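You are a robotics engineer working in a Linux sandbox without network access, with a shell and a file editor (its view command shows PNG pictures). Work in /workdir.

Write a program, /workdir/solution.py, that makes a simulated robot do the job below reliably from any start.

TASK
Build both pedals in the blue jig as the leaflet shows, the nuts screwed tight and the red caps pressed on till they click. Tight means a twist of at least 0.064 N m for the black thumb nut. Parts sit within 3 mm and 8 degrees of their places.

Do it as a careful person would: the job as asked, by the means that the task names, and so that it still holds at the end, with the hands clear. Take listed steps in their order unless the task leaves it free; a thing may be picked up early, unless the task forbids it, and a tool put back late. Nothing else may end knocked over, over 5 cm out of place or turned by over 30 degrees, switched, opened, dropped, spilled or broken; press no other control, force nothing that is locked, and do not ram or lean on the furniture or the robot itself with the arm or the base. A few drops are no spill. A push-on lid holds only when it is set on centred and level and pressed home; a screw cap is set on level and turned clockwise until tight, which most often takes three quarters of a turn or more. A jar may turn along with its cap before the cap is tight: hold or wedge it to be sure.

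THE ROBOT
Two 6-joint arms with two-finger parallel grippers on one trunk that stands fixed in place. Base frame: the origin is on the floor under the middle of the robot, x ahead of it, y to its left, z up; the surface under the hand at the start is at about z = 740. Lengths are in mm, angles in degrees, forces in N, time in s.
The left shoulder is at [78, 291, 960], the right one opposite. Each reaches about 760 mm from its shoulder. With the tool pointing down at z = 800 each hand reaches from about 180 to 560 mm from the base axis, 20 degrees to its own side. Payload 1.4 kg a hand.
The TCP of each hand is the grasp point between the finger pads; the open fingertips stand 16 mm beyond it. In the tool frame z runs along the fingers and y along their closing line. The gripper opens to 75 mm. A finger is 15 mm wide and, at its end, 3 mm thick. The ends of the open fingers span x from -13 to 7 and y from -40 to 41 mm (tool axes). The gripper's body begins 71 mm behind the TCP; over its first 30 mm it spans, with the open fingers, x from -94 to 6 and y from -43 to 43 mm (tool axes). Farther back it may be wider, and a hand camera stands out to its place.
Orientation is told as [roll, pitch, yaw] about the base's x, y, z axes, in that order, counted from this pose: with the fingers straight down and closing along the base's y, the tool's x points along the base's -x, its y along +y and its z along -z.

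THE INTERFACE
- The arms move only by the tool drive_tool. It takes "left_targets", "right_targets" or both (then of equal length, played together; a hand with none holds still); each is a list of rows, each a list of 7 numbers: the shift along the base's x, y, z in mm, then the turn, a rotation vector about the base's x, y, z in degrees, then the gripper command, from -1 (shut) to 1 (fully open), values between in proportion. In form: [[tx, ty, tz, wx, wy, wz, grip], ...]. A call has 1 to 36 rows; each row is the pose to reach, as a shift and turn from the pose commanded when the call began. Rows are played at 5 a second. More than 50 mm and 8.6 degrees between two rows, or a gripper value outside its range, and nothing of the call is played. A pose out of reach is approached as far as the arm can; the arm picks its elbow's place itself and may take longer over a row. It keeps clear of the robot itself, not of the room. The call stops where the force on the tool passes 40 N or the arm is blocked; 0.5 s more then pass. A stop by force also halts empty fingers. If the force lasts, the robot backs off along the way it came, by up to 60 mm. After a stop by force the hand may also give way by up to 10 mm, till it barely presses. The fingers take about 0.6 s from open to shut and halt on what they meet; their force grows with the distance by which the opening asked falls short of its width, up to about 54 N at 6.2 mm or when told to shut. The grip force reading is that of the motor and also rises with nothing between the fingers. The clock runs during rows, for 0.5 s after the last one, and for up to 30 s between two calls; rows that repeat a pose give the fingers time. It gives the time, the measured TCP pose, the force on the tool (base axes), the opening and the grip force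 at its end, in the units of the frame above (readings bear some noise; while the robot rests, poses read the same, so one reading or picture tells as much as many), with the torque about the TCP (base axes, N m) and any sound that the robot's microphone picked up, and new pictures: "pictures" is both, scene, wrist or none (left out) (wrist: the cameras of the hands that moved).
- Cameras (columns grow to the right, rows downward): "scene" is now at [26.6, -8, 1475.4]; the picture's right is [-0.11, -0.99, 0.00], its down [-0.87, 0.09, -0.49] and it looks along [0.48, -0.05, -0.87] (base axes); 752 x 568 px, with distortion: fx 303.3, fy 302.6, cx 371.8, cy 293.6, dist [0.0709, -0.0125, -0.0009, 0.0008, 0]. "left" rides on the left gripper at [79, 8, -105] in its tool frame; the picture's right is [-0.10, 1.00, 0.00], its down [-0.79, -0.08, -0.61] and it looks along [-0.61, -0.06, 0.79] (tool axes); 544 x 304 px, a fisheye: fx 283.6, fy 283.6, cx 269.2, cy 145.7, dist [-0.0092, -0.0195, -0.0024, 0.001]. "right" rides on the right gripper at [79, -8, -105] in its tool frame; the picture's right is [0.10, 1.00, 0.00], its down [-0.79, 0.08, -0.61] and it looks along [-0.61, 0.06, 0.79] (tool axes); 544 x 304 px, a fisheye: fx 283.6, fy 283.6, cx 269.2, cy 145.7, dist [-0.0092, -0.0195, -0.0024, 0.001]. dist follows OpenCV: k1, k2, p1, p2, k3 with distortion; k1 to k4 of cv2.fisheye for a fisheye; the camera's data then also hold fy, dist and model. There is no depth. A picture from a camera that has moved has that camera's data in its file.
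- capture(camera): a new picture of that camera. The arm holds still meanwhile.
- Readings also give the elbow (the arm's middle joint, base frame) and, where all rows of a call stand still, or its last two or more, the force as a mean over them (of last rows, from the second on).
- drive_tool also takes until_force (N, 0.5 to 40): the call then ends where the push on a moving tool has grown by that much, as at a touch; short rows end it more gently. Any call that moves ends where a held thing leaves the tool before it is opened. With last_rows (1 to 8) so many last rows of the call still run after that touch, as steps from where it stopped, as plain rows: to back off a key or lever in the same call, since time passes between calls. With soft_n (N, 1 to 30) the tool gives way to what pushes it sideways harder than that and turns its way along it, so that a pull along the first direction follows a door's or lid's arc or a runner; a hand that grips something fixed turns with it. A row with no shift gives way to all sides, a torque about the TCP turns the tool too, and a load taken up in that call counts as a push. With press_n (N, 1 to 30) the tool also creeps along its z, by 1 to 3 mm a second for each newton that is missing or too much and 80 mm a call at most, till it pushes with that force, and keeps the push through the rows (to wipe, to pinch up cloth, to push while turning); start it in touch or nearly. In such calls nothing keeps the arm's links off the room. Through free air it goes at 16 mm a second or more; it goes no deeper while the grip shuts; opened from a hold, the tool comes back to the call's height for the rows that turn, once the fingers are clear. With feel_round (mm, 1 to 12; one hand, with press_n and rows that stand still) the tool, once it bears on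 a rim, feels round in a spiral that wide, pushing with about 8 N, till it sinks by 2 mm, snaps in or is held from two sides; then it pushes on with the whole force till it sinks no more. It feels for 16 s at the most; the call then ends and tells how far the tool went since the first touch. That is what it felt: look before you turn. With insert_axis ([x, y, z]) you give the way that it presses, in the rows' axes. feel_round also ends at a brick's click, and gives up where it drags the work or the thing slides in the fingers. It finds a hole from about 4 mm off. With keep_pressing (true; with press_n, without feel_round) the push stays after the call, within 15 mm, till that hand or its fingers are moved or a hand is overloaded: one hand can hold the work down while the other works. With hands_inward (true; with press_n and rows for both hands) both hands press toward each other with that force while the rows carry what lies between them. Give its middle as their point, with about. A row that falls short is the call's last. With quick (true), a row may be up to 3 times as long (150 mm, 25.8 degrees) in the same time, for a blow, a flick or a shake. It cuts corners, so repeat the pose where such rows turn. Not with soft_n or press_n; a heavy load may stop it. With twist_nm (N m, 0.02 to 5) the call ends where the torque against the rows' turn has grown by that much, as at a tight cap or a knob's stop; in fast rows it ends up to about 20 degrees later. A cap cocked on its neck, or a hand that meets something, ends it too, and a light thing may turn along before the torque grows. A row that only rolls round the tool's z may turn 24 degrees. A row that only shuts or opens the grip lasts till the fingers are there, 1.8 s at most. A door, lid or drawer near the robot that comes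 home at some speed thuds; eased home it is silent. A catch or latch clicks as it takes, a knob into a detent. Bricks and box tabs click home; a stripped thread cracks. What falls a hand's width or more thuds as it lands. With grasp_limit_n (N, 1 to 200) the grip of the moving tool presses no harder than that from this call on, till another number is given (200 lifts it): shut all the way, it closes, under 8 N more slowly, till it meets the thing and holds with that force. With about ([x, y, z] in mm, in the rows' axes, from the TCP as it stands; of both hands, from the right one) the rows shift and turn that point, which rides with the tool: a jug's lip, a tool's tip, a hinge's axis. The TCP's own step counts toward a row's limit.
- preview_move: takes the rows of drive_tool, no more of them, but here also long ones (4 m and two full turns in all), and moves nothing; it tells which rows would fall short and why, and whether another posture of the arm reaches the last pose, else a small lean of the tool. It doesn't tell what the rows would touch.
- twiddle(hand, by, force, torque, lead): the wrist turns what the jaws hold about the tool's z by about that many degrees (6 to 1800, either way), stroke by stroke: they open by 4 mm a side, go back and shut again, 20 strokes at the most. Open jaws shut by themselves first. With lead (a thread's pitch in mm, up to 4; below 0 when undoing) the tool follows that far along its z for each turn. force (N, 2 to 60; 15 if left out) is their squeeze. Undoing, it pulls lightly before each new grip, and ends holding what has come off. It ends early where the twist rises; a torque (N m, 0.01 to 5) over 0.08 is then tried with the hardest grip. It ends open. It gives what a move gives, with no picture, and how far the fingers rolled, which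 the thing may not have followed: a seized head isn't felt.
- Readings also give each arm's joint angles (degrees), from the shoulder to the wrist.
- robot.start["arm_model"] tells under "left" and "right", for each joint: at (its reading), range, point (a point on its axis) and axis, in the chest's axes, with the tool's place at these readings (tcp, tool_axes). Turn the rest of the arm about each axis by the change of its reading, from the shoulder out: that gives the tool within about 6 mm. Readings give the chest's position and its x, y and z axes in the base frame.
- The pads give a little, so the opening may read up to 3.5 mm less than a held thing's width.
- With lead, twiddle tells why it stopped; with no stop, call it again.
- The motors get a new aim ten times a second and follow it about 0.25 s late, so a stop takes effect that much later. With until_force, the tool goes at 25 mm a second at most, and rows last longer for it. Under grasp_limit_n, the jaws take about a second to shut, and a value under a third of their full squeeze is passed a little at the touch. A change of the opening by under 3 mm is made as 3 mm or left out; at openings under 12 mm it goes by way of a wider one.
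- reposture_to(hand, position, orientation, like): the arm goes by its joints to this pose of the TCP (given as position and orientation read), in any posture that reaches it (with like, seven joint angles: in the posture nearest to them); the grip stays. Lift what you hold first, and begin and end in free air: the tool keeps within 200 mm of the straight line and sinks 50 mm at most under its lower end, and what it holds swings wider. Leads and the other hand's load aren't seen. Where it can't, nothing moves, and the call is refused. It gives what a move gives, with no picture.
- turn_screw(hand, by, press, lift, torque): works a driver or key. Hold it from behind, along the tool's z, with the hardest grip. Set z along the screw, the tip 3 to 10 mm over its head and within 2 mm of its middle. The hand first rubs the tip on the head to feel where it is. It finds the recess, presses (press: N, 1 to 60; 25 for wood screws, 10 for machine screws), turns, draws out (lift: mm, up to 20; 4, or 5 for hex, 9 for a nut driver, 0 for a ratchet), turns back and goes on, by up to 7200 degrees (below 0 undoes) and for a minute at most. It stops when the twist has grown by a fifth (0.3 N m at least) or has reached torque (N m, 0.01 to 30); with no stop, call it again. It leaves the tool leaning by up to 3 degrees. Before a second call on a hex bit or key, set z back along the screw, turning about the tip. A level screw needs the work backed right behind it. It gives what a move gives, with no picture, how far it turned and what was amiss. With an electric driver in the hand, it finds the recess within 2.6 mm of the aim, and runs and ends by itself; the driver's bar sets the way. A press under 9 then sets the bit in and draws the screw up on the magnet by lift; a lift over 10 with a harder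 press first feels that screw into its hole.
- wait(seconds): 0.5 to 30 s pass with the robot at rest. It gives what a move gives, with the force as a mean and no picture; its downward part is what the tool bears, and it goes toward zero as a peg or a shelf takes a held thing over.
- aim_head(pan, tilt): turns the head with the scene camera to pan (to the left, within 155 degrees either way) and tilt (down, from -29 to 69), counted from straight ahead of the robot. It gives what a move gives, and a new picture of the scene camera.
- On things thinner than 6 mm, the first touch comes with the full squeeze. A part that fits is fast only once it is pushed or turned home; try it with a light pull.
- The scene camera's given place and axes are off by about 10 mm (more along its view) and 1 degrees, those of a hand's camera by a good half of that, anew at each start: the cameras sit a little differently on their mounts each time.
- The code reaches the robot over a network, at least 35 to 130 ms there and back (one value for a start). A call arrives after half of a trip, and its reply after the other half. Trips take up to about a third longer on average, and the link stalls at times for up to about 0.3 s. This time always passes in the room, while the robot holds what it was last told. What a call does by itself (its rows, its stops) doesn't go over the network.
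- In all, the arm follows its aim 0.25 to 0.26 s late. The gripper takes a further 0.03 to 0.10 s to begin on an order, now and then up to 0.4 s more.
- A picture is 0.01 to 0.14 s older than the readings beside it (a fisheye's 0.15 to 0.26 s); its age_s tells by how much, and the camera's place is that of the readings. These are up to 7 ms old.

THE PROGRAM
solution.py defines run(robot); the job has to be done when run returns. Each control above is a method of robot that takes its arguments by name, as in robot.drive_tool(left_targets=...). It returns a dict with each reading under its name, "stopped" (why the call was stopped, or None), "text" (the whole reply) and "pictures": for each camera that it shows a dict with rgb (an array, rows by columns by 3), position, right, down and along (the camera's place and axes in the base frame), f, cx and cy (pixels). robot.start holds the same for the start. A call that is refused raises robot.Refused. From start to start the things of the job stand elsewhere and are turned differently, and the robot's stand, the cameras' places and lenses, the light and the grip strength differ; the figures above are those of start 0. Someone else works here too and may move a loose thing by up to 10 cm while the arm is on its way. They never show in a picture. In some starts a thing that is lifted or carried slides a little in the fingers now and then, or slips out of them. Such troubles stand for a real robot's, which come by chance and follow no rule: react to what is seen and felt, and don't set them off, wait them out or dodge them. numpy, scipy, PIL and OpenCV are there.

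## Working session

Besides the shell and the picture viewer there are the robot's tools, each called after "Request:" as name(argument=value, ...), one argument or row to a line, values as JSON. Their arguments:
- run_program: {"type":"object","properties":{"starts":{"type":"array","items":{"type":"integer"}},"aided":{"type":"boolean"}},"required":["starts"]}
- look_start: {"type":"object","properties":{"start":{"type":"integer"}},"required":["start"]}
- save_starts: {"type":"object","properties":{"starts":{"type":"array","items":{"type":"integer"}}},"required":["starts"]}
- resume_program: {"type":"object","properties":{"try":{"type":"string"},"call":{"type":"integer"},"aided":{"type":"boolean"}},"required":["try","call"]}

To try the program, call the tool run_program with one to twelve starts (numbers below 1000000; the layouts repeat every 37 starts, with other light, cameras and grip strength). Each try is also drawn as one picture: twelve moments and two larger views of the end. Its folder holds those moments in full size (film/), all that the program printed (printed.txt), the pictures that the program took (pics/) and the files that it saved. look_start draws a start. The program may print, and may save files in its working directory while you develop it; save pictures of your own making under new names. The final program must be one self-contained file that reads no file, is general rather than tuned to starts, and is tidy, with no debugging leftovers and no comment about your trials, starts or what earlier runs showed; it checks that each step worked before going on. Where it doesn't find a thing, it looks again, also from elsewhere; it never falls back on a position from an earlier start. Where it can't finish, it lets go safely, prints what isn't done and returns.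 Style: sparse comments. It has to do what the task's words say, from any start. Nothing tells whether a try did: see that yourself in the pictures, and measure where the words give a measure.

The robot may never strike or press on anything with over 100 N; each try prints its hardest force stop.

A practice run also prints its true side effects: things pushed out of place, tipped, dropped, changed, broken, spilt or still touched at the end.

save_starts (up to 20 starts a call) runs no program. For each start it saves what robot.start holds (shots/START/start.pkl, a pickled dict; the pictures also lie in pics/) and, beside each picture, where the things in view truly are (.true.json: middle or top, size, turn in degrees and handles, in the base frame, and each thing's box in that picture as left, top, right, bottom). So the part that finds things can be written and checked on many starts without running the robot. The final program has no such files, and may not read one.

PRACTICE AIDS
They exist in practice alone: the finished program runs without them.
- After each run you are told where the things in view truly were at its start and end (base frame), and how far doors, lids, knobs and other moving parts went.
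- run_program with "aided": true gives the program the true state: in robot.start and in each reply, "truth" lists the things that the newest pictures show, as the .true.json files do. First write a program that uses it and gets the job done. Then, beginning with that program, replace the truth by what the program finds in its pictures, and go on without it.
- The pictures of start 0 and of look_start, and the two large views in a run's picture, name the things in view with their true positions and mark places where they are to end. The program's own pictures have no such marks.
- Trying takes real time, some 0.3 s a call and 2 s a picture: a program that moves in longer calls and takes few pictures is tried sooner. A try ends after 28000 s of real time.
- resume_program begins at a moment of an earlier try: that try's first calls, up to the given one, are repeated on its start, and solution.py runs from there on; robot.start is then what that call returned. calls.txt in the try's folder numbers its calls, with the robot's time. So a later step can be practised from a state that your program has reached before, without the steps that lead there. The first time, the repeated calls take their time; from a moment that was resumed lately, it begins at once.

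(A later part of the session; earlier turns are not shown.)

```bash
cd /workdir; cat src/g_find.py
```

```text
ON_END, ON_BACK, ON_SIDE, INVERTED = np.eye(3), turn(Y, 90), turn(X, 90), turn(X, 180)
RESTS = {'body': (ON_END, ON_BACK, ON_SIDE, INVERTED), 'cap': (ON_END, ON_BACK, INVERTED), 'spindle': (ON_END, turn(Y, 93)),
         'reflector': (ON_END, ON_BACK, ON_SIDE), **{kind: (ON_END, ON_BACK) for kind in RINGS}}
SIGHTS = [(0, 0, 100), (0, 0, 150), (-70, 0, 110), (-90, 0, 170), (-30, 100, 110), (-30, -100, 110)]  # in the tool's frame
LOOKS = {'spindle': (MIRROR, STEEL), 'seal': (GREEN,), 'large bearing': (STEEL, DARK), 'body': (ALLOY,),
         'small bearing': (STEEL, ROSE, PINK, RED), 'bush': (BRASS,), 'nut': (BLACK,), 'cap': (RED,), 'reflector': (AMBER,)}


def unlikeness(colour, stuffs):
    """Squared distance of tints from the shades that these stuffs take on."""
    misses = []
    for stuff in stuffs:
        lit, shaded = tint(COLOURS[stuff])
        hue = 0.055 + 0.09 * np.linalg.norm(lit[1:]) ** 1.5
        tolerance = np.array([0.4, hue, 1.2 * hue])
        offset, way = (colour - shaded) / tolerance, (lit - shaded) / tolerance
        share = np.clip(offset @ way / (way @ way + 1e-6), -0.2, 1.2)
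        misses.append(((offset - share[..., None] * way) ** 2).sum(-1))
    return np.min(misses, 0)


def within(points, margin=0.0):
    return ((points[..., :2] > AREA[0] - margin) & (points[..., :2] < AREA[1] + margin)).all(-1)


def floor_at(point):
    if abs(point[0] - JIG_X) < 32 and abs(point[1]) < 125:
        return JIG_TOP
    return 0.0 if BOARD_X[0] < point[0] < BOARD_X[1] and BOARD_Y[0] < point[1] < BOARD_Y[1] else -THICKNESS


def apart(a, b):
    """The gap between two things; below 0, how deep the first reaches into the second."""
    points = where(b).local(where(a) @ a.skin)
    return min(solid.distance(points).min() for solid in b.solids)


def evidence(view, known, kind):
    """For each pixel: does it show a thing of this kind (1) or not (-1)? Where something known may hide one, 0."""
    uv = np.stack(np.meshgrid(*(np.arange(0.5, n, 2) for n in view.size)), -1)
    ground = view.at_height(uv, -THICKNESS)
    near = view.inside(uv) & within(ground, 110) & (ground[..., 0] > AREA[0, 0] + 3)
    stuff = np.full(near.shape, FINGER)
    stuff[near] = trace(view, known + view.riders, view.rays(uv[near]))[2]
    twins = unlikeness(tint(COLOURS), LOOKS[kind]).min(1) < 10
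    twins[[OTHER, WOOD, MAT]], twins[FINGER] = False, True
    hidden, doubtful = (cv2.resize(cv2.dilate(mask.astype(np.uint8), np.ones((grow, grow))), view.rgb.shape[1::-1]) > 0
                        for mask, grow in ((~np.isin(stuff, (OTHER, WOOD, MAT, BLUE)), 1), (twins[stuff], 3)))
    colour = tint(cv2.GaussianBlur(view.image, (0, 0), 0.6)) - view.cast
    votes = np.tanh((np.minimum(unlikeness(colour, (WOOD, MAT)), 14) - unlikeness(colour, LOOKS[kind])) / 5)
    return np.where(doubtful, 0, np.where(hidden, np.maximum(votes, 0), votes)).astype(np.float32)


class Silhouette:
    """A kind of part as convex pieces, to be matched with the evidence of some views."""

    def __init__(self, kind, views, votes):
        pieces, a = [], np.radians(np.arange(0, 360, 30))
        for solid in SHAPES[kind]:
            if isinstance(solid, Block):
                pieces.append(solid.corners)
            else:
                pieces += [np.vstack([np.c_[r * np.cos(a), r * np.sin(a), z + 0 * a] for r, z in solid.profile[k:k + 2]])
                           for k in np.flatnonzero(solid.z1 > solid.z0)]
        self.points, self.cuts = np.vstack(pieces), np.cumsum([len(piece) for piece in pieces])[:-1]
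        self.middle = (self.points.min(0) + self.points.max(0)) / 2
        self.radius = np.linalg.norm(self.points - self.middle, axis=1).max()
        self.kind, self.views, self.votes = kind, views, votes

    def resting(self, place, R, floor):
        offsets = (self.points - self.middle) @ R.T
        return Pose(np.r_[place[:2], floor - offsets[:, 2].min()] - R @ self.middle, R)

    def draw(self, view, pose):
        """A patch that adds up the evidence inside the outline, less that just around it; and its corner in the picture."""
        uv = view.project(pose @ self.points)
        corner = np.floor(uv.min(0)).astype(int) - 5
        mask = np.zeros(np.minimum(np.ceil(uv.max(0)).astype(int) - corner + 6, 500)[::-1], np.uint8)
        for piece in np.split(np.round((uv - corner) * 16).astype(np.int32), self.cuts):
            cv2.fillConvexPoly(mask, cv2.convexHull(piece), 1, 8, 4)
        return mask, corner

    def scale(self, view, pose):
        return (np.linalg.norm(pose @ self.middle - view.camera.p) / view.f[0] / self.radius) ** 2 * (1 if view.fisheye else 0.4)

    def score(self, pose):
        total = 0.0
        for view, votes in zip(self.views, self.votes):
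            mask, corner = self.draw(view, pose)
            total += float((patch(votes, corner, mask.shape[::-1]) * mask).sum()) * self.scale(view, pose)
        return total

    def merit(self, known, thing):
        """How well the thing's edges, outline and shading agree with the views; less if it reaches into other things."""
        inside, outside, area, misses = 0.0, 0.0, 1.0, [np.zeros(1)]
        for view, votes in zip(self.views, self.votes):
            mask, corner = self.draw(view, thing.pose)
            seen = patch(votes, corner, mask.shape[::-1])
            inside += (seen * mask).sum()
            outside += (np.maximum(seen, 0) * (cv2.dilate(mask, np.ones((9, 9))) - cv2.dilate(mask, np.ones((3, 3))))).sum()
            area += (np.abs(seen) * mask).sum()
            uv = np.argwhere(cv2.erode(mask, np.ones((3, 3))))[::3, ::-1] + corner
            uv = uv[view.inside(uv)]
            _, colour, _, owner = trace(view, [thing] + known + view.riders, view.rays(uv))
            miss = (tint(sample(view.image, uv)) - tint(colour))[owner == 0, 0]
            misses += [miss - np.median(miss)] if len(miss) else []
        thing.found *= min(1, thing.shown / 25)
        sunk = np.clip(-2 - min(apart(thing, other) for other in known), 0, 6)
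        thing.parts = thing.found, (inside - outside) / area, np.minimum(np.concatenate(misses) ** 2, 1).mean() #DEV
        return thing.found + 0.6 * (inside - outside) / area - 2 * np.minimum(np.concatenate(misses) ** 2, 1).mean() - 0.12 * sunk

    def guesses(self, place, reach):
        """For each way of resting, the best place nearby; best first."""
        steps = np.linspace(-reach, reach, 31)
        shifts = np.stack(np.meshgrid(steps, steps, [0.0]), -1).reshape(-1, 3)
        floors = {floor_at(place + self.radius * d) for d in (X, -X, Y, -Y)}
        found = []
        for rest, floor in itertools.product(RESTS[self.kind], floors):
            upright = abs(rest[2, 2]) > 0.9
            for yaw in range(0, SYMMETRY.get(self.kind, 1) if upright else 360, 6 if self.kind == 'spindle' else 12):
                pose, total = self.resting(place, turn(Z, yaw) @ rest, floor), 0.0
                for view, votes in zip(self.views, self.votes):
                    mask, corner = self.draw(view, pose)
                    moves = view.project(pose @ self.middle + shifts) - view.project(pose @ self.middle)
                    wide = int(min(np.abs(moves).max(), 150)) + 2
                    sums = cv2.matchTemplate(patch(votes, corner - wide, np.add(mask.shape[::-1], 2 * wide)), mask.astype(np.float32), cv2.TM_CCORR)
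                    total = total + sample(sums, moves + wide)[:, 0] * self.scale(view, pose)
                found.append((total.max(), pose.shifted(shifts[total.argmax()])))
        return sorted(found, key=lambda guess: -guess[0])

    def climb(self, pose):
        rng, score = np.random.default_rng(0), self.score(pose)
        for size in np.geomspace(1, 0.15, 260):
            step = rng.standard_normal(6) * (rng.random(6) < 0.5) * size * (2.5, 2.5, 2.5, 0.1, 0.1, 0.1)
            other = pose.turned(rot(step[3:]), pose @ self.middle).shifted(step[:3])
            better = self.score(other)
            if better > score:
                pose, score = other, better
        return score, pose


def patch(image, corner, size):
    out = np.zeros(size[::-1], np.float32)
    low, high = np.maximum(corner, 0), np.minimum(np.add(corner, size), image.shape[::-1])
    if (high > low).all():
        out[low[1] - corner[1]:high[1] - corner[1], low[0] - corner[0]:high[0] - corner[0]] = image[low[1]:high[1], low[0]:high[0]]
    return out


def sightings(view, votes, kind):
    """Places where a view shows something of about the right colour and size; likeliest first."""
    shape = Silhouette(kind, [], [])
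    height = min(shape.middle[2], 25) - 6
    ground = np.stack(np.meshgrid(*(np.arange(a - 80, b + 80, 2.0) for a, b in AREA.T), [height], indexing='ij'), -1)[:, :, 0]
    uv = view.project(ground)
    flat = np.maximum(sample(votes, uv)[..., 0], 0) * view.inside(uv)
    size = min(shape.radius, 40) / 2
    peaks = cv2.GaussianBlur(flat, (0, 0), 0.6 * size) - 1.3 * cv2.GaussianBlur(flat, (0, 0), 1.6 * size)
    tops = np.argwhere((peaks == cv2.dilate(peaks, np.ones((2 * int(size) + 3,) * 2))) & (peaks > 0.03) & within(ground))
    return sorted(((float(peaks[i, j]), ground[i, j]) for i, j in tops), key=lambda top: -top[0])


def find_board(cell, picture):
    """The board's pose in the base frame, from the blue jig and then all edges; None where it does not show."""
    given = camera_pose(picture)
    view = View(picture, given)
    blue = cv2.morphologyEx((tint(view.image)[..., 1:] < (-0.25, -0.15)).all(2).astype(np.uint8), cv2.MORPH_CLOSE, np.ones((5, 5)))
    count, labels, stats, _ = cv2.connectedComponentsWithStats(blue)
    for k in 1 + np.argsort(-stats[1:, cv2.CC_STAT_AREA])[:4]:
        points = view.at_height(np.argwhere(labels == k)[:, ::-1], TABLE_HEIGHT + THICKNESS + JIG_TOP - 4)[:, :2]
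        middle, sides, yaw = cv2.minAreaRect(points.astype(np.float32))
        if 170 < max(sides) < 300 and min(sides) < 130:
            base = Pose((*middle, TABLE_HEIGHT + THICKNESS), turn(Z, wrap(yaw + 90 * (sides[0] > sides[1]), 180))) @ Pose(-X * JIG_X)
            seen = View(picture, base.inv() @ given, cov=hinged(base.local(given.p) * -1 + X * JIG_X, (12, 12, 15), (1.5, 1.5, 2.5)))
            search(seen, [cell.board], seen)
            balance(seen, [cell.board])
            fit([seen], cell.scene(), [seen], reaches=(5, 3, 2, 2))
            if cell.board.found > 0.45:
                R = turn(Z, (given @ seen.pose.inv()).yaw)
                return Pose((*(given.p - R @ seen.pose.p)[:2], TABLE_HEIGHT + THICKNESS), R), seen
    return None, None


def overview(cell):
    """A view from the head, with both hands out of the way."""
    for hand in cell.hands:
        cell.park(hand)
    for pan, tilt in ((0, 58), (-15, 50), (15, 66)):
        base, view = find_board(cell, cell.robot.aim_head(pan=pan, tilt=tilt)['pictures']['scene'])
        if view:
            view.riders = [cell.shelf] + [hand.body() for hand in cell.hands]
            return base, view
    raise Trouble('the board with the jig is not to be seen')


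def vantage(cell, point, taken=(), hands=None):
    """A hand and a pose from which its camera sees the point and much of the board, and not as the views taken did."""
    R = np.array([attitude(heading, tilt) for heading in range(-120, 121, 15) for tilt in range(-20, 41, 10)])
    marks, options = np.array([solid.centre for solid in cell.board.solids if solid.radius < 100]), []
    for hand, sight in itertools.product(hands or cell.hands, SIGHTS):
        p = point - R @ sight
        eye = p + R @ hand.mount.p
        local = (marks - eye[:, None]) @ (R @ hand.mount.R)
        shown = ((np.abs(local[..., :2]) < local[..., 2:] * (1.1, 0.45)).all(2) * 250 / np.linalg.norm(local, axis=2)).sum(1)
        cost = hand.reach(p, R)[1] + awkwardness(R) / 2 + 5 / (1 + shown / 3)
        cost += np.linalg.norm(eye - point, axis=1) / 60 + np.linalg.norm(p - hand.pose.p, axis=1) / 300 + hand.parked
        for view in taken:
            cost += 8 * np.exp(7 * (unit(eye - point) @ unit(view.camera.p - point) - 1))
        options += [(cost[k], hand, Pose(p[k], R[k])) for k in np.flatnonzero(np.isfinite(cost))]
    room, solid, best = Room(cell.obstacles()), Room(cell.scene()).points - point, (np.inf, None, None)
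    for cost, hand, pose in sorted(options, key=lambda option: option[0]):
        if cost < best[0] and room.clearance(pose, hand.shape(FULL_GAP)) > 8:
            way = unit(pose @ hand.mount.p - point)
            hiding = (solid @ way > 15) & (np.linalg.norm(np.cross(solid, way), axis=1) < 14)
            best = min(best, (cost + min(hiding.sum() / 20, 4), hand, pose), key=lambda option: option[0])
    if best[1] is None:
        raise Trouble('no hand can look at that place')
    return best[1:]


def glance(cell, point, taken=(), hands=None):
    hand, pose = vantage(cell, point, taken, hands)
    cell.travel(hand, pose, FULL_GAP)
    return cell.look(hand)


def candidates(known, kind, views, place):
    """Things of this kind, posed near the place, that could explain the views; each with its merit, the best first."""
    shape = Silhouette(kind, views, [evidence(view, known, kind) for view in views])
    poses, found = [], []
    for _, pose in shape.guesses(place, 30):
        if len(poses) < 7 and all(angle(pose.axis, other.axis) > 35 or kind in SYMMETRY and abs(pose.R[:, 1] @ other.R[:, 1]) < 0.8
                                  for other in poses):
            poses.append(pose)
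    loose, resting = (2.5, 6), ((2.5, 2.5, 0.1), (0.3, 0.3, 6))
    for pose, play in [(shape.climb(pose)[1], loose) for pose in poses] + [(pose, resting) for pose in poses if kind in RINGS]:
        thing = Thing(kind, LIT[kind], pose, hinged(pose.R @ shape.middle, *play))
        fit(views, known + [thing], [thing], only=[thing], reaches=(5, 4, 3, 2))
        found.append((shape.merit(known, thing), thing))
    return sorted(found, key=lambda pair: -pair[0])


def inspect(cell, part, place, views=()):
    """Looks at a place from several sides, and takes what lies there for the part if it fits."""
    views, place = [view for view in views if view.fisheye and view.good], np.r_[place[:2], floor_at(place) + 10]
    taken, best = list(views), None
    while len(taken) < 4:
        taken.append(glance(cell, place, taken))
        views += taken[-1:] * taken[-1].good
        if len(views) < 2:
            continue
        (merit, best), *others = candidates(cell.scene(), part.kind, views, place)
        either_way = part.kind in RINGS or part.kind == 'reflector'
        turned = [(m, angle(other.pose.axis, best.pose.axis)) for m, other in others]
        lead = merit - max([m for m, a in turned if 25 < a < (155 if either_way else 181)], default=-9)
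        say('  inspect', part.kind, f1(place), '->', f1(best.pose.p), f1(best.pose.axis), 'merit %.2f (%.2f %.2f %.2f) lead %.2f' % (merit, *best.parts, lead)) #DEV
        if merit < 0.05 or merit > 0.45 and lead > 0.1:
            break
        place = best.pose @ best.skin.mean(0)
    if best is None or merit < 0.3 or best.found < 0.3:
        return False
    pose = best.pose
    if pose.axis[2] > 0.997 and part.kind not in SYMMETRY:
        pose = Pose(pose.p)
    part.put(pose, hinged(pose.R @ best.skin.mean(0), 0.8, 1.5))
    part.trusted, part.traced, part.misses, part.rise = True, True, 0, 24
    return True


def hunt(cell, part, view=None):
    """Finds a part: where it was last, then from the head, then all over the bench."""
    part.trusted, tried = False, []

    def views():
        if part.traced:
            last = part.pose @ part.skin.mean(0)
            yield glance(cell, np.r_[np.clip(last[:2], *AREA), floor_at(last) + 10]), [last]
        yield view or overview(cell)[1], []
        for x, y in itertools.product((60, 240, -60), (-90, 90, -280, 280)):
            with contextlib.suppress(Trouble):
                yield glance(cell, np.array([x, y, 0.0])), []

    for seen, places in views():
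        sighted = sightings(seen, evidence(seen, cell.scene(), part.kind), part.kind)[:3]
        say('  hunt', part.kind, [('%.2f' % s, f1(p[:2])) for s, p in sighted]) #DEV
        for place in places + [place for _, place in sighted]:
            if all(np.linalg.norm((place - other)[:2]) > 22 for other in tried):
                tried.append(place)
                with contextlib.suppress(Trouble):
                    if inspect(cell, part, place, [seen]):
                        return
    raise Trouble('a %s is not to be found' % part.kind)
```

```bash
cd /workdir; cat src/h_work.py
```

```text
SQUEEZE = {'seal': 14, 'cap': 22, 'body': 42}
GRIP_FORCE = 30
GIVE = {'seal': 7}  # how far a part squashes between the fingertips
HOPS = [(0, 0, 0), (0.7, 0, 0), (-0.7, 0, 0), (0, 0.6, 3), (0, -0.6, -3), (1.4, 0, 0), (-1.4, 0, 0), (0.7, 0.6, -5), (-0.7, -0.6, 5),
        (2.2, 0, 0), (-2.2, 0, 0)]  # away from the shoulder, across, turn
SPOTS = [(50, 0)] + [(x, s * y) for x, y in ((55, 70), (55, 125), (45, 190), (45, 250), (150, 168), (175, 265)) for s in (1, -1)]


def ground_axes(hand):
    """Level directions away from the shoulder and across."""
    away = unit((hand.pose.p - hand.cell.base.local(hand.arm.points[0])) * (1, 1, 0))
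    return np.array([away, np.cross(Z, away)])


def follow(cell, view, part):
    """Where the held part no longer shows as expected, finds how it has slid in the fingers."""
    pose, rest, cov, shown, pads = part.pose, part.rest, part.cov, np.clip(part.shown, 10, 150), Z * 7
    best, slid, change = max(part.found + 0.13, 0.55 if shown < 150 else 0.45), None, part.imprint.change(view, part)
    part.cov = hinged(pads - pose.p, (3, 0.3, 3), (1.5, 8, 3))
    slides = [pose.turned(turn(Y, a), pads).shifted(-view.pose.R[2] * way) for way in (0, 4, -4, 8, 13) for a in (0, 10, -10)]
    for guess in slides + [pose @ Pose(R=turn(Z, a)) for a in (8, -8, 16, -16, 24, -24) if part.kind == 'body']:
        part.pose = guess
        fit([view], cell.scene(), [part], only=[part], reaches=(8, 5, 3, 2))
        score = part.found * min(1, part.shown / shown) - 2.5 * max(0, part.imprint.change(view, part) - change)
        if score > best and (part.pose @ part.skin)[:, 2].min() < 11:
            best, slid = score, part.pose
    if slid: say('    SLID', f6(slid.minus(pose)), '%.2f' % best) #DEV
    part.pose, part.rest, part.cov = slid or pose, slid or rest, cov


def watch(cell, hand, *free, learn=True):
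    """A look that also keeps track of what the hand holds."""
    view = cell.look(hand, *free, learn=learn)
    if learn and hand.load is not None and hand.load.found < 0.75:
        follow(cell, view, hand.load)
    for thing in free[:1] * learn:
        thing.imprint = Imprint(view, cell.scene(), thing)
    return view


def line_up(cell, hand, goal, free, tolerance, tries=4):
    """Looks and corrects till the tool stands at goal(). Only the way across is trimmed finely: the arm does not hold the others."""
    for k in range(tries):
        watch(cell, hand, *free)
        miss = hand.pose.minus(goal())
        away, across = ground_axes(hand) @ miss[:3]
        say('    miss %.1f %.1f %.1f' % (away, across, miss[2]), f1(np.degrees(miss[3:])), st(hand)) #DEV
        near = abs(across) < tolerance and abs(away) < tolerance + 1.2 and abs(miss[2]) < 2.6
        if near and np.degrees(np.linalg.norm(miss[3:5])) < 1.5 and abs(np.degrees(miss[5])) < 3 or k == tries - 1:
            break
        if not hand.reaches(goal(), 0) or hand.drive([goal()], pace=1.2 if np.linalg.norm(miss[:3]) < 5 else 4, trim=0.25)['stopped']:
            raise Trouble('the %s hand cannot line up' % hand.side)


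def pick(cell, part, leg):
    hand, grip = leg.hand, leg.grip
    part.put(leg.source, part.cov)
    say('pick', part.kind, f1(part.pose.p), show(leg), stamp(cell)) #DEV

    def goal():
        return (part.pose @ grip.pose).shifted(Z * (2.5 if grip.shallow else -0.7))

    cell.travel(hand, goal().shifted(leg.approach), grip.opening)
    cell.look(hand, part)
    if part.shown > 10 and part.found < 0.22:
        part.trusted = False
        raise Trouble('the %s is not where it was' % part.kind)
    hand.drive([goal().shifted(leg.approach * share) for share in (0.85, 0)], pace=7, dwell=2)
    line_up(cell, hand, goal, [part], 1.0, 3)
    if np.linalg.norm(hand.pose.p - goal().p) < 5:
        if grip.shallow:
            hand.drive([goal().shifted(-Z * 5)], pace=1.5, dwell=2, trim=0.25, loose=True)
            say('  floor', f6(hand.pose.minus(part.pose @ grip.pose)), st(hand)) #DEV
        hand.drive([hand.pose], 0, dwell=6, loose=True, grasp_limit_n=SQUEEZE.get(part.kind, GRIP_FORCE))
        say('  shut', st(hand)) #DEV
    if not -GIVE.get(part.kind, 4) < hand.gap - grip.width < 1.5:
        part.trusted = False
        hand.drive([], grip.opening, dwell=3)
        hand.drive([hand.pose.shifted(leg.approach)], pace=7)
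        raise Trouble('the fingers did not get the %s' % part.kind)
    pose = hand.pose.inv() @ part.pose
    pose = pose.shifted(-Y * (pose @ grip.point)[1])
    part.put(pose, hinged(pose.R @ grip.point, (0.6, 0.3, 0.6), (1, 0.6 if part.kind in GLARING else 2, 1.5)), hand)
    part.solids, part.waiting = SHADED.get(part.kind, part.solids), False
    hand.load, hand.width = part, hand.gap
    hand.drive([hand.pose.shifted(Z * part.rise)], pace=7, loose=True)
    watch(cell, hand, part)
    part.rest = part.pose


def tool_for(part, target, like):
    """The tool's pose that brings the held part to the target; a round part keeps the hand as near to `like` as it can."""
    if part.kind in SYMMETRY:
        return target @ part.pose.inv()
    R = swing(like.R @ part.pose.axis, target.axis) @ like.R
    return Pose(target.p - R @ part.pose.p, R)


def spots_for(part, room, rests, waiting=False):
    """Free places on the board. A part that is to wait there must not stand in front of the jig."""
    shape, points, stops = Silhouette(part.kind, [], []), room.points[room.points[:, 2] > 1], []
    for place, (cost, rest) in itertools.product(SPOTS, enumerate(rests)):
        ready = part.kind not in STRAYS or rest[2, 2] > 0.9 and (not waiting or part.kind == 'cap' or place[0] > 100)
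        cost += 10 * sum(np.linalg.norm(place - other[:2]) < 70 for other in part.shunned)
        for yaw in range(0, SYMMETRY.get(part.kind, 1) if abs(rest[2, 2]) > 0.9 else 360, 30):
            pose = shape.resting(place, turn(Z, yaw) @ rest, 0)
            near = pose.local(points)
            near = near[np.linalg.norm(near - shape.middle, axis=1) < shape.radius + 12]
            if not len(near) or min(solid.distance(near).min() for solid in part.solids) > 9:
                stops.append(Stop(pose, 10, range(7 if part.kind in RINGS else 1), cost, ready))
    return stops


def set_down(cell, part, leg):
    hand, like = leg.hand, leg.target @ leg.grip.pose
    say('set down', part.kind, f1(leg.target.p), f1(leg.target.axis), stamp(cell)) #DEV

    def tool(height):
        return tool_for(part, leg.target.shifted(Z * height), like)

    cell.travel(hand, tool(leg.drop + 18))
    line_up(cell, hand, lambda: tool(leg.drop + 12), [part], 2.5, 2)
    hand.drive([tool(leg.drop - 2.5)], pace=2.5, dwell=2, loose=True)
    say('  down', f6(where(part).minus(leg.target)), st(hand)) #DEV
    hand.release()
    part.trusted = False
    hand.drive([hand.pose.shifted(leg.retreat)], pace=7, loose=True)
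    hunt(cell, part)
    part.waiting = leg.stop.ready and np.linalg.norm(part.pose.p - leg.target.p) < 15


def put_away(cell, hand):
    """Stands what the hand holds on a free spot."""
    part, tool = hand.load, hand.load.pose.inv()
    grip, room = Grip(tool @ (0.3, 0, 6), tool.R, hand.width + 1, 6, 0), Room(cell.obstacles())
    for rests in (RESTS[part.kind][:1], RESTS[part.kind]):
        for leg in Router([hand], [grip], part, room, Stop(where(part), None), spots_for(part, room, rests)).legs():
            return set_down(cell, part, leg)
    raise Trouble('there is no place for the %s' % part.kind)


def route(cell, part, others, later=None):
    """The carries that take a part to its seat. With the room as it will be `later`, the last one begins where the part can wait."""
    room, best = Room(others), []
    ready = part.waiting if later else part.kind not in STRAYS or part.pose.axis[2] > 0.9
    start, goal = Stop(part.pose, part.rise, ready=ready), part.seat.stop(later)
    for most, rests in enumerate([(), RESTS[part.kind][:1], RESTS[part.kind]], 1):
        if ready or rests:
            spots = spots_for(part, room, rests, bool(later))
            legs = Router(cell.hands, grips_of(part.kind), part, room, start, [goal], spots).legs(most)
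            best = min(best, legs, key=cost_of)
            if cost_of(best) < 8 * most:
                break
    return best


def cost_of(legs):
    return legs[0].cost if legs else np.inf


def blocker(cell, part, legs, later, busy):
    """A loose part that has to be moved before this one, if any."""
    seated = Thing(part.kind, part.solids, part.seat.home)

    def distance(other):
        return min(np.linalg.norm((other.pose.p - end.pose.p)[:2]) for end in (part, seated))

    loose = [other for other in cell.parts if other.kind in STRAYS and not other.done and not (legs and other.stuck)]
    near = sorted((other for other in loose if other not in busy and distance(other) < 230), key=distance)
    for other in near:
        if apart(other, seated) < 3 or part.kind not in STRAYS and apart(other, part) < 3:
            return other
    if cost_of(legs) > 7 * len(legs):
        for other in near:
            if cost_of(route(cell, part, cell.obstacles(part, other), later)) < cost_of(legs) - 4:
                return other
    if near and not legs and route(cell, part, cell.obstacles(part, *near), later):
        return near[0]


def bring(cell, part, later=None, busy=()):
    """Clears the way and sets the part down as often as needed till one carry takes it to its seat; gives that carry."""
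    busy = [*busy, part]
    for _ in range(6):
        legs = route(cell, part, cell.obstacles(part), later)
        say('route', part.kind, ' > '.join(map(show, legs)), '%.1f' % cost_of(legs), 'to wait' * bool(later), stamp(cell)) #DEV
        if later and len(legs) == 1:
            return legs[0]
        other = blocker(cell, part, legs, later, busy)
        if other:
            say('in the way', other.kind, f1(other.pose.p)) #DEV
            other.waiting = False
            other.shunned.append(other.pose.p)
            bring(cell, other, later=Room(outlook(cell, other)), busy=busy)
        elif len(legs) == 1:
            return legs[0]
        elif legs:
            with noted(part, legs[0]):
                pick(cell, part, legs[0])
                set_down(cell, part, legs[0])
        else:
            break
    part.trusted, part.stuck = False, True
    raise Trouble('there is no way to carry the %s' % part.kind)


@contextlib.contextmanager
def noted(part, leg):
    """Notes the hand and grip of a carry that fails, so that the next plan prefers others."""
    try:
        yield
    except Trouble:
        part.tried.append((leg.hand, leg.grip))
        raise


def outlook(cell, part):
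    """The obstacles as they will stand when the part's turn comes."""
    step = list(STEPS).index
    built = [other for other in cell.parts if other is not part and step(other.kind) <= step(part.kind)]
    return cell.obstacles(part, *built) + [Thing(other.kind, other.solids, other.seat.home) for other in built]
```

```bash
cd /workdir; cat src/i_steps.py src/z_run.py
```

```text
STEPS = {  # the leaflet's order: height of the foot, heights to let go at, edges on the way down (height, how true the aim must be)
    'spindle': (4, [0], [(16, 0.5), (11, 0), (4.7, 0)]),
    'seal': (24, range(0, 50, 4), [(100, 0.8)]),
    'large bearing': (28, range(0, 50, 4), [(96, 0.8)]),
    'body': (28, [0], [(96, 0.8), (89, 0), (10, 0.5), (7, 0)]),
    'small bearing': (102, range(14), [(22, 0.35), (13, 0)]),
    'bush': (108, range(14), [(16, 0.35), (7, 0)]),
    'nut': (115.6, [3], [(8.4, 0.35)]),
    'cap': (104, [3], [(23, 0.8), (7, 0.5)]),
    'reflector': (42, range(0, 22, 2), [(52, 0.3)])}
TOES = {'seal': 14, 'large bearing': 14, 'small bearing': 9, 'bush': 8.5, 'cap': 9}  # the fingers' gap when their tips press
DIMMED = ('seal', 'bush', 'cap', 'reflector')  # these look much darker in the hand's shadow
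TIGHT = 0.13  # N m, with a margin over what is asked


class Seat:
    """Where a part belongs. The pedal tells which of its parts are in place, by kind."""

    def __init__(self, kind, y, pedal):
        height, self.drops, self.edges = STEPS[kind]
        self.kind, self.home, self.pedal = kind, Pose((JIG_X, y, height)), pedal

    @property
    def guides(self):
        return [self.pedal[kind] for kind in ('body', 'spindle') if kind in self.pedal][:1]

    def lean(self):
        """How the pedal stands off its ideal place."""
        return next((guide.pose @ guide.seat.home.inv() for guide in self.guides), Pose())

    def stop(self, room):
        return Stop(self.home, self.edges[0][0] + 5, self.drops, room=room, drop_cost=0.2 if self.kind == 'seal' else 0.04)

    def offset(self, part):
        return (self.lean() @ self.home).local(where(part) @ part.skin.mean(0)) - part.skin.mean(0)

    def holds(self, part):
        x, y, z = self.offset(part)
        down = part.snapped if self.kind == 'cap' else z < {'nut': 7, 'reflector': 3.2}.get(self.kind, 1.8)
        return part.trusted and part.hand is None and np.hypot(x, y) < 2 and down

    def caught(self, part):
        """Whether the part is on the pedal, but has yet to be pushed home."""
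        x, y, z = self.offset(part)
        on = part.trusted and part.hand is None and np.hypot(x, y) < 2.5 and z < self.edges[-1 if self.kind == 'cap' else 0][0] - 1.5
        return on and self.kind in TOES and not self.holds(part)

    def find(self, cell, part, view):
        """Looks for the part in this seat, or caught above it."""
        best, pose, last, top = 0.35 + 0.03 * min(len(part.tried), 4), None, part.pose, self.edges[0][0]
        heights = (5.5, 8) if self.kind == 'nut' else np.arange(0, top + 3, 2.5)
        part.trusted, part.snapped = True, cell.clicked
        for height, part.shade in itertools.product(heights, (0.45, 1) if self.kind in DIMMED else (1,)):
            part.put((self.lean() @ self.home).shifted(Z * height), spread((0.4, 0.4, 1.5), 2))
            fit([view], cell.scene(), [part], only=[part], reaches=(4, 2, 2))
            score = part.found * min(1, part.shown / 8)
            if score > best and self.offset(part)[2] > -1.8:
                best, pose = score, part.pose
                if score > 0.45 and self.holds(part):
                    break
        part.put(pose or last, spread(0.5, 1.5))
        part.trusted, part.shade, part.misses, part.rise = pose is not None, 1.0, 0, top + 8 - self.offset(part)[2]
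        say('  in seat', part.kind, f1(self.offset(part)), '%.2f' % best, part.shown, part.trusted) #DEV
        return part.trusted

    def take(self, part):
        part.put(self.home, hinged(Z * (10 - self.home.p[2]), (0.25, 0.25, 0.1), (0.35, 0.35, 1)))
        part.done, self.pedal[self.kind] = True, part


def held_at(part, leg, height, hop=(0, 0, 0)):
    """The tool's pose that holds the part so high above its seat."""
    target = (part.seat.lean() @ leg.target).shifted(Z * height + np.array(hop[:2]) @ ground_axes(leg.hand))
    return tool_for(part, Pose(target.p, turn(Z, hop[2]) @ target.R), leg.target @ leg.grip.pose)


def work_in(hand, part, level):
    """By turns taps and rocks the held part on the edge that it stands on, till it has sunk to this level."""
    start, foot = hand.pose, where(part).p
    for k in range(6):
        if part.seat.offset(part)[2] < level:
            break
        if k % 2:
            poses = [start.turned(turn(turn(Z, 45 * i) @ X, 1.8 + k / 4), foot).shifted(-Z * 5) for i in range(12)]
        else:
            poses = [start.shifted(turn(Z, 55 * i) @ X * (0.8 + i / 8) - Z * depth) for i in range(3 * k, 3 * k + 6) for depth in (-1, 5.5)]
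        hand.drive(poses + [start.shifted(-Z * 4.5)], dwell=0, loose=True)
        say('  work in', k, '%.1f' % part.seat.offset(part)[2], st(hand)) #DEV


def gets_past(cell, part, leg, edge, inner, end, hop):
    """Lowers the held part onto an edge, and tells whether it went by. Where that is in doubt, it must follow a further push."""
    hand, seat = leg.hand, part.seat
    hand.drive([held_at(part, leg, max(edge - 6, end - 1.5), hop)], pace=2, dwell=2, loose=True)
    if inner:
        work_in(hand, part, max(edge - 3.2, end - 0.2))
    if edge < end + 2:
        return True
    height = seat.offset(part)[2]
    depth = edge - height
    if depth < 3.2:
        depth -= watch(cell, hand, part, learn=False).pose.p[2] - hand.pose.p[2]
    say('  edge %.0f at %.1f' % (edge, edge - depth), f1(ground_axes(hand) @ seat.offset(part)), st(hand)) #DEV
    if depth < (1.2 if part.kind == 'nut' else 2.2) + max(0, np.hypot(*seat.offset(part)[:2]) - 1.5) / 2:
        return False
    if depth > 4.2 or edge - max([end] + [other for other, _ in seat.edges if other < edge]) < 12:
        return True
    hand.drive([held_at(part, leg, edge - 11, hop)], pace=2, dwell=2, loose=True)
    say('  probe %.1f' % (height - seat.offset(part)[2]), st(hand)) #DEV
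    return seat.offset(part)[2] < height - 2.5


def descend(part, leg, end):
    """Lowers the held part by stages, for as long as it follows."""
    start = part.seat.offset(part)[2]
    for height in np.linspace(start, end, int((start - end) / 16) + 2)[1:]:
        leg.hand.drive([held_at(part, leg, height)], pace=5 if start - end > 14 else 2, dwell=1 + (height == end), loose=True)
        if part.seat.offset(part)[2] > height + 7:
            say('  JAM', f1(part.seat.offset(part)), st(leg.hand)) #DEV
            leg.hand.drive([leg.hand.pose], pace=5, loose=True)
            break


def lower(cell, part, leg, end):
    """Lowers the held part toward its seat; where it lands on an edge it is lifted and aimed anew."""
    hand, seat, hops = leg.hand, part.seat, iter(HOPS)
    cell.travel(hand, held_at(part, leg, seat.edges[0][0] + 16))
    for edge, tolerance in [(edge, tolerance) for edge, tolerance in seat.edges if edge > end]:
        hop, inner = (0, 0, 0), not tolerance
        while True:
            if tolerance:
                if seat.offset(part)[2] > edge + 25:
                    hand.drive([held_at(part, leg, edge + 12)], pace=8, dwell=0, loose=True)
                hand.drive([held_at(part, leg, edge + 5.5, hop)], pace=3)
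                line_up(cell, hand, lambda: held_at(part, leg, edge + 5.5, hop), [part, *seat.guides], tolerance)
            if gets_past(cell, part, leg, edge, inner, end, hop):
                break
            hop, tolerance = next(hops, None), 0.35
            rise = 9 if hop else seat.edges[0][0] + 12 - seat.offset(part)[2]
            hand.drive([hand.pose.shifted(Z * rise)], pace=5, dwell=0, loose=True)
            if hop is None:
                raise Trouble('the %s does not go on' % part.kind)
    if seat.offset(part)[2] > end:
        room, bulk = Room(cell.obstacles()), hand.shape(leg.grip.opening)
        end = next((drop for drop in seat.drops if drop >= end and room.clearance(held_at(part, leg, drop), bulk) > 0.5), end)
        descend(part, leg, end - 1.5)
    say('  lowered', f1(seat.offset(part)), st(hand)) #DEV


def pusher(cell, part, rise):
    """A hand, and its pose in the pedal's frame when the fingertips have pushed the part home."""
    top, room, options = part.seat.home @ (Z * part.skin[:, 2].max()), Room(cell.obstacles(part)), []
    for hand, heading, tilt in itertools.product(cell.hands, range(-135, 136, 15), range(-15, 46, 5)):
        R = attitude(heading, tilt)
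        pose = Pose(top - R @ (0.3 + np.clip(tilt, -6, 6), 0, 14), R)
        cost = hand.reach(pose.p + np.outer((-10, rise), Z), np.array([R, R]))[1].mean() + part.pushes * ((tilt - 5) / 25) ** 2
        options.append((cost + hand.parked + np.linalg.norm(pose.minus(hand.pose)[3:]) / 2, hand, pose))
    for cost, hand, pose in sorted(options, key=lambda option: option[0]):
        bulk = hand.shape(TOES[part.kind] + 8)
        if np.isfinite(cost) and all(room.clearance(pose.shifted(Z * z), bulk) > 2 for z in np.arange(3, rise, 10)):
            return hand, pose
    raise Trouble('no hand can push the %s home' % part.kind)


def push_home(cell, part):
    """Bears on the part with the fingertips, harder and harder: on a ring till it is down, on a cap till it snaps."""
    seat, gap, cap = part.seat, TOES[part.kind], part.kind == 'cap'
    height, rise = seat.offset(part)[2], max(18, 136 - seat.home.p[2] - part.skin[:, 2].max())
    hand, pose = pusher(cell, part, rise)
    say('push', part.kind, hand.side, hd(pose.R), 'h %.1f' % height, stamp(cell)) #DEV

    def above(height):
        return (seat.lean() @ pose).shifted(Z * height)

    cell.travel(hand, above(rise), gap + 8)
    hand.drive([above(height + 6)], pace=8)
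    line_up(cell, hand, lambda: above(height + 6), seat.guides, 0.8, 2)
    hand.drive([above(height + 3)] * 5 + [above(height)], gap, pace=1.5, loose=True)
    rest, drift = above(0), np.zeros(6)
    for force in range(6, 36, 4) if cap else (6, 10, 14, 18):
        aim = hand.pressing(above(np.clip(hand.pose.p[2] - rest.p[2], 0, height)), force).moved(-drift)
        around = [aim.shifted(turn(Z, a) @ X * force / 4) for a in range(0, 360, 45) if force > 6 and not cap]
        hand.drive([aim, *around, aim], pace=3, loose=True)
        drift += 0.7 * hand.pose.minus(rest) * (1, 1, 0, 1, 1, 0)
        say('  press', force, f6(hand.pose.minus(rest)), st(hand), cell.clicked) #DEV
        if cap and cell.clicked or hand.pose.p[2] < rest.p[2] + (-4 - force / 3 if cap else 0.5):
            break
    hand.drive([hand.pose, above(height + 4)], pace=5, dwell=0, loose=True)
    hand.drive([], 2 * part.skin[:, 0].max() + 2 * SPARE, dwell=1)
    seat.find(cell, part, cell.look(hand))
    hand.drive([above(rise)], pace=10, loose=True)


def widest_sweep(cell, nut, options):
    """Of these hands and grips, the one that turns the nut farthest in a stroke, and its headings, clockwise."""
    room, sweeps = Room(cell.obstacles(nut)), []
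    headings = np.arange(176, -180, -4)
    for hand, grip in options:
        poses = [Pose(nut.seat.home.p, turn(Z, heading)) @ grip.pose for heading in headings]
        cost = hand.reach(np.array([pose.p for pose in poses]), np.array([pose.R for pose in poses]))[1]
        clear = [c < 1.4 and hand.reaches(pose.shifted(Z * 26)) and room.clearance(pose, hand.shape(grip.opening)) > 2
                 for pose, c in zip(poses, cost)]
        for free, run in itertools.groupby(range(len(poses)), clear.__getitem__):
            run = headings[list(run)][:56]
            if free and len(run) > 4:
                sweeps.append((len(run) - 3 * awkwardness(poses[0].R[None])[0] - 2 * hand.parked, hand, grip, run[::2]))
    return max(sweeps, key=lambda sweep: sweep[0], default=(0, None, None, []))[1:]


def start_thread(cell, nut, leg):
    """Sets the held nut on the spindle and gives it its first turn."""
    headings = widest_sweep(cell, nut, [(leg.hand, leg.grip)])[2][1:]
    say('  first stroke', headings[:1], headings[-1:]) #DEV
    if len(headings):
        leg.target = Pose(leg.target.p, turn(Z, headings[0]))
    lower(cell, nut, leg, leg.drop)
    if len(headings):
        first, centre = held_at(nut, leg, 4), nut.seat.lean() @ nut.seat.home.p
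        leg.hand.drive([first.turned(turn(Z, heading - headings[0]), centre) for heading in headings], twist_nm=0.1)


def tighten(cell, nut):
    """Turns the nut in strokes, the hand circling it, till the twist has twice stopped the hand with the nut down."""
    seat, grips = nut.seat, [grip for grip in grips_of('nut') if not grip.cost]
    hand, grip, headings = widest_sweep(cell, nut, itertools.product(cell.hands, grips))
    if hand is None:
        raise Trouble('no hand can turn the nut')
    say('tighten', hand.side, hd(grip.pose.R), headings[0], headings[-1], stamp(cell)) #DEV
    height, firm = seat.offset(nut)[2], 0

    def circle(headings, sink=0.0):
        centre = seat.lean() @ seat.home.p + Z * (height - sink)
        return [Pose(centre, turn(Z, heading)) @ grip.pose for heading in headings]

    cell.travel(hand, circle(headings[:1], -24)[0], grip.opening)
    cell.look(hand, *seat.guides)
    hand.drive(circle(headings[:1]), pace=7)
    for _ in range(3200 // (headings[0] - headings[-1]) + 4):
        nut.put((seat.lean() @ seat.home).shifted(Z * height), spread((0.3, 0.3, 0.6), 1))
        cell.look(hand, nut, *seat.guides)
        height = max(seat.offset(nut)[2], -0.5)
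        nut.threaded |= height < 4.8 and nut.found > 0.3
        hand.drive(circle(headings[:1]), 0, dwell=4, grasp_limit_n=45 if firm else GRIP_FORCE)
        gripped = abs(hand.gap - grip.width) < 2.5
        reply = hand.drive(circle(headings[1:], 1.2 if height > 5 else 0.5), twist_nm=TIGHT if firm else 0.09) if gripped else {}
        stopped = 'torque' in (reply.get('stopped') or '')
        passed = headings[headings > (hand.pose @ grip.pose.inv()).yaw - 4]
        say('  stroke h %.1f firm %d stopped %d after %d' % (height, firm, stopped, 8 * len(passed)), st(hand), f1(100 * np.array(reply.get(hand.side + '_moment', 0)))) #DEV
        hand.drive([], grip.opening, dwell=1)
        tight = gripped and height < 2 and (firm and stopped and len(passed) < 7 or firm > 3)
        if tight or not gripped:
            break
        firm = firm + 1 if stopped or height < 0.2 else 0
        height -= 8 * len(passed) / 360 * (not stopped)
        hand.drive(circle(passed[::-1]))
    hand.drive([hand.pose.shifted(Z * 24)], pace=8)
    if not tight:
        nut.put((seat.lean() @ seat.home).shifted(Z * min(height, 6)), nut.cov)
        nut.trusted = nut.threaded
        raise Trouble('the nut does not get tight')


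def fit_in(cell, part, leg):
    hand, seat = leg.hand, part.seat
    if part.kind == 'nut':
        start_thread(cell, part, leg)
    else:
        lower(cell, part, leg, leg.drop)
    hand.release()
    part.put(seat.lean() @ seat.home, spread(0.5, 1.5))
    if part.kind == 'reflector':
        body = seat.pedal['body']
        side = body.pose.local(seat.home.p)[1]
        body.solids = [solid for solid in body.solids if solid.seen or solid.centre[1] * side < 0]
    seat.find(cell, part, cell.look(hand))
    clear = max(leg.retreat[2], seat.edges[0][0] + 14 - leg.drop if part.kind in RINGS else 0)
    hand.drive([hand.pose.shifted(np.r_[leg.retreat[:2], clear])], pace=10, loose=True)


def relocate(cell, part, view=None):
    """Finds a part again; if it was last at its seat, there first."""
    seat, views = part.seat, []
    if seat and np.hypot(*seat.offset(part)[:2]) < 30:
        part.trusted = False
        for height in (5, seat.edges[0][0], 5):
            views.append(glance(cell, seat.home.p + Z * height, views))
            if seat.find(cell, part, views[-1]):
                return
    hunt(cell, part, view)


def recover(cell):
    """Frees the hands, and finds again whatever is not where it was thought to be."""
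    view = survey(cell) if cell.adrift else None
    for hand in cell.hands:
        if hand.load is not None:
            put_away(cell, hand)
    for part in cell.parts:
        if not part.trusted or part.misses > 1 and not part.threaded:
            relocate(cell, part, view)


def survey(cell):
    """Finds the board, shows it to both hands, and gives the head's view of it."""
    base, view = overview(cell)
    cell.settle(base)
    cell.adrift = False
    say('base', f1(base.p), '%.1f' % base.yaw) #DEV
    for hand, side in zip(cell.hands, (1, -1)):
        hand.P[19:25, 19:25] += np.diag(hand.SPREADS[19:25] ** 2) * (np.trace(hand.P[19:22, 19:22]) < 200)
        glance(cell, np.array([75, 60 * side, 0.0]), hands=[hand])
    return view


def allot(cell):
    """Gives each part a seat, the leftmost part of a kind the leftmost seat."""
    if cell.parts[0].seat: return #DEV
    pedals = {y: {} for y in (-SOCKET_Y, SOCKET_Y)}
    for kind in STEPS:
        offsets = (-CHANNEL_Y, CHANNEL_Y) if kind == 'reflector' else (0,)
        parts = sorted((part for part in cell.parts if part.kind == kind), key=lambda part: (part.pose @ part.skin.mean(0))[1])
        for part, (y, offset) in zip(parts, itertools.product(pedals, offsets)):
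            part.seat = Seat(kind, y + offset, pedals[y])


def fetch_early(cell, part):
    """Moves a part to where it can wait, if the growing pedals would make it hard to get at."""
    later = outlook(cell, part)
    cost = cost_of(route(cell, part, later))
    say('later', part.kind, f1(part.pose.p), '%.1f' % cost, stamp(cell)) #DEV
    if cost > 9 and (np.isinf(cost) or cost_of(route(cell, part, cell.obstacles(part), later=Room(later))) < cost - 2):
        bring(cell, part, later=Room(later))


def install(cell, part):
    jammed = part.pushes > 1 and part.seat.offset(part)[2] > 1.8
    if not part.seat.holds(part) and (jammed or not part.seat.caught(part)):
        leg = bring(cell, part)
        with noted(part, leg):
            pick(cell, part, leg)
            part.pushes, cell.clicked = 0, False
            fit_in(cell, part, leg)
    if not part.trusted:
        relocate(cell, part)
    if part.seat.caught(part):
        part.pushes += 1
        push_home(cell, part)
    if not part.trusted:
        relocate(cell, part)
    if not part.seat.holds(part):
        raise Trouble('the %s did not reach its seat' % part.kind)
    if part.kind == 'nut':
        tighten(cell, part)
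    part.seat.take(part)


def persist(cell, step, *arguments, tries=6):
    for k in range(tries):
        try:
            recover(cell)
            return step(cell, *arguments)
        except cell.mishaps as trouble:
            if not isinstance(trouble, Trouble): import traceback; say(traceback.format_exc()) #DEV
            print('Trying again:' if k < tries - 1 else 'Giving up:', trouble)
            say('TROUBLE', trouble, stamp(cell)) #DEV
    raise Trouble('a step failed %d times' % tries)


def build(cell):
    persist(cell, allot)
    checkpoint(cell) #DEV
    for part in cell.parts:
        if part.kind in STRAYS:
            if any(other.done for other in cell.parts): break #DEV
            with contextlib.suppress(Trouble):
                persist(cell, fetch_early, part, tries=3)
    for k, kind in enumerate(STEPS):
        parts = [part for part in cell.parts if part.kind == kind]
        for part in sorted(parts, key=lambda part: part.seat.home.p[1], reverse=k % 2 == 1):
            if part.done: continue #DEV
            persist(cell, install, part)
            checkpoint(cell) #DEV


def withdraw(cell):
    """Sets down whatever is still held, and takes the hands out of the way."""
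    for hand in cell.hands:
        with contextlib.suppress(*cell.mishaps):
            if hand.load is not None:
                put_away(cell, hand)
        with contextlib.suppress(*cell.mishaps):
            if hand.load is not None:
                hand.drive([hand.pose.shifted(-Z * (hand.pose.p[2] + THICKNESS))], pace=5, until_force=6)
                hand.release()
                hand.drive([hand.pose.shifted(Z * 60)], pace=8)
    for hand in cell.hands:
        with contextlib.suppress(*cell.mishaps):
            cell.park(hand)


def run(robot):
    robot = Counted(robot) #DEV
    cell = Cell(robot)
    if STATE: cell = resume(robot._r) #DEV
    try:
        build(cell)
    except Trouble as trouble:
        print('Stopped:', trouble)
    finally:
        withdraw(cell)
    missing = [part.kind for part in cell.parts if not part.done]
    print('Not fitted: ' + ', '.join(missing) if missing else 'Both pedals are built.')
    say('END', missing, stamp(cell)) #DEV
```

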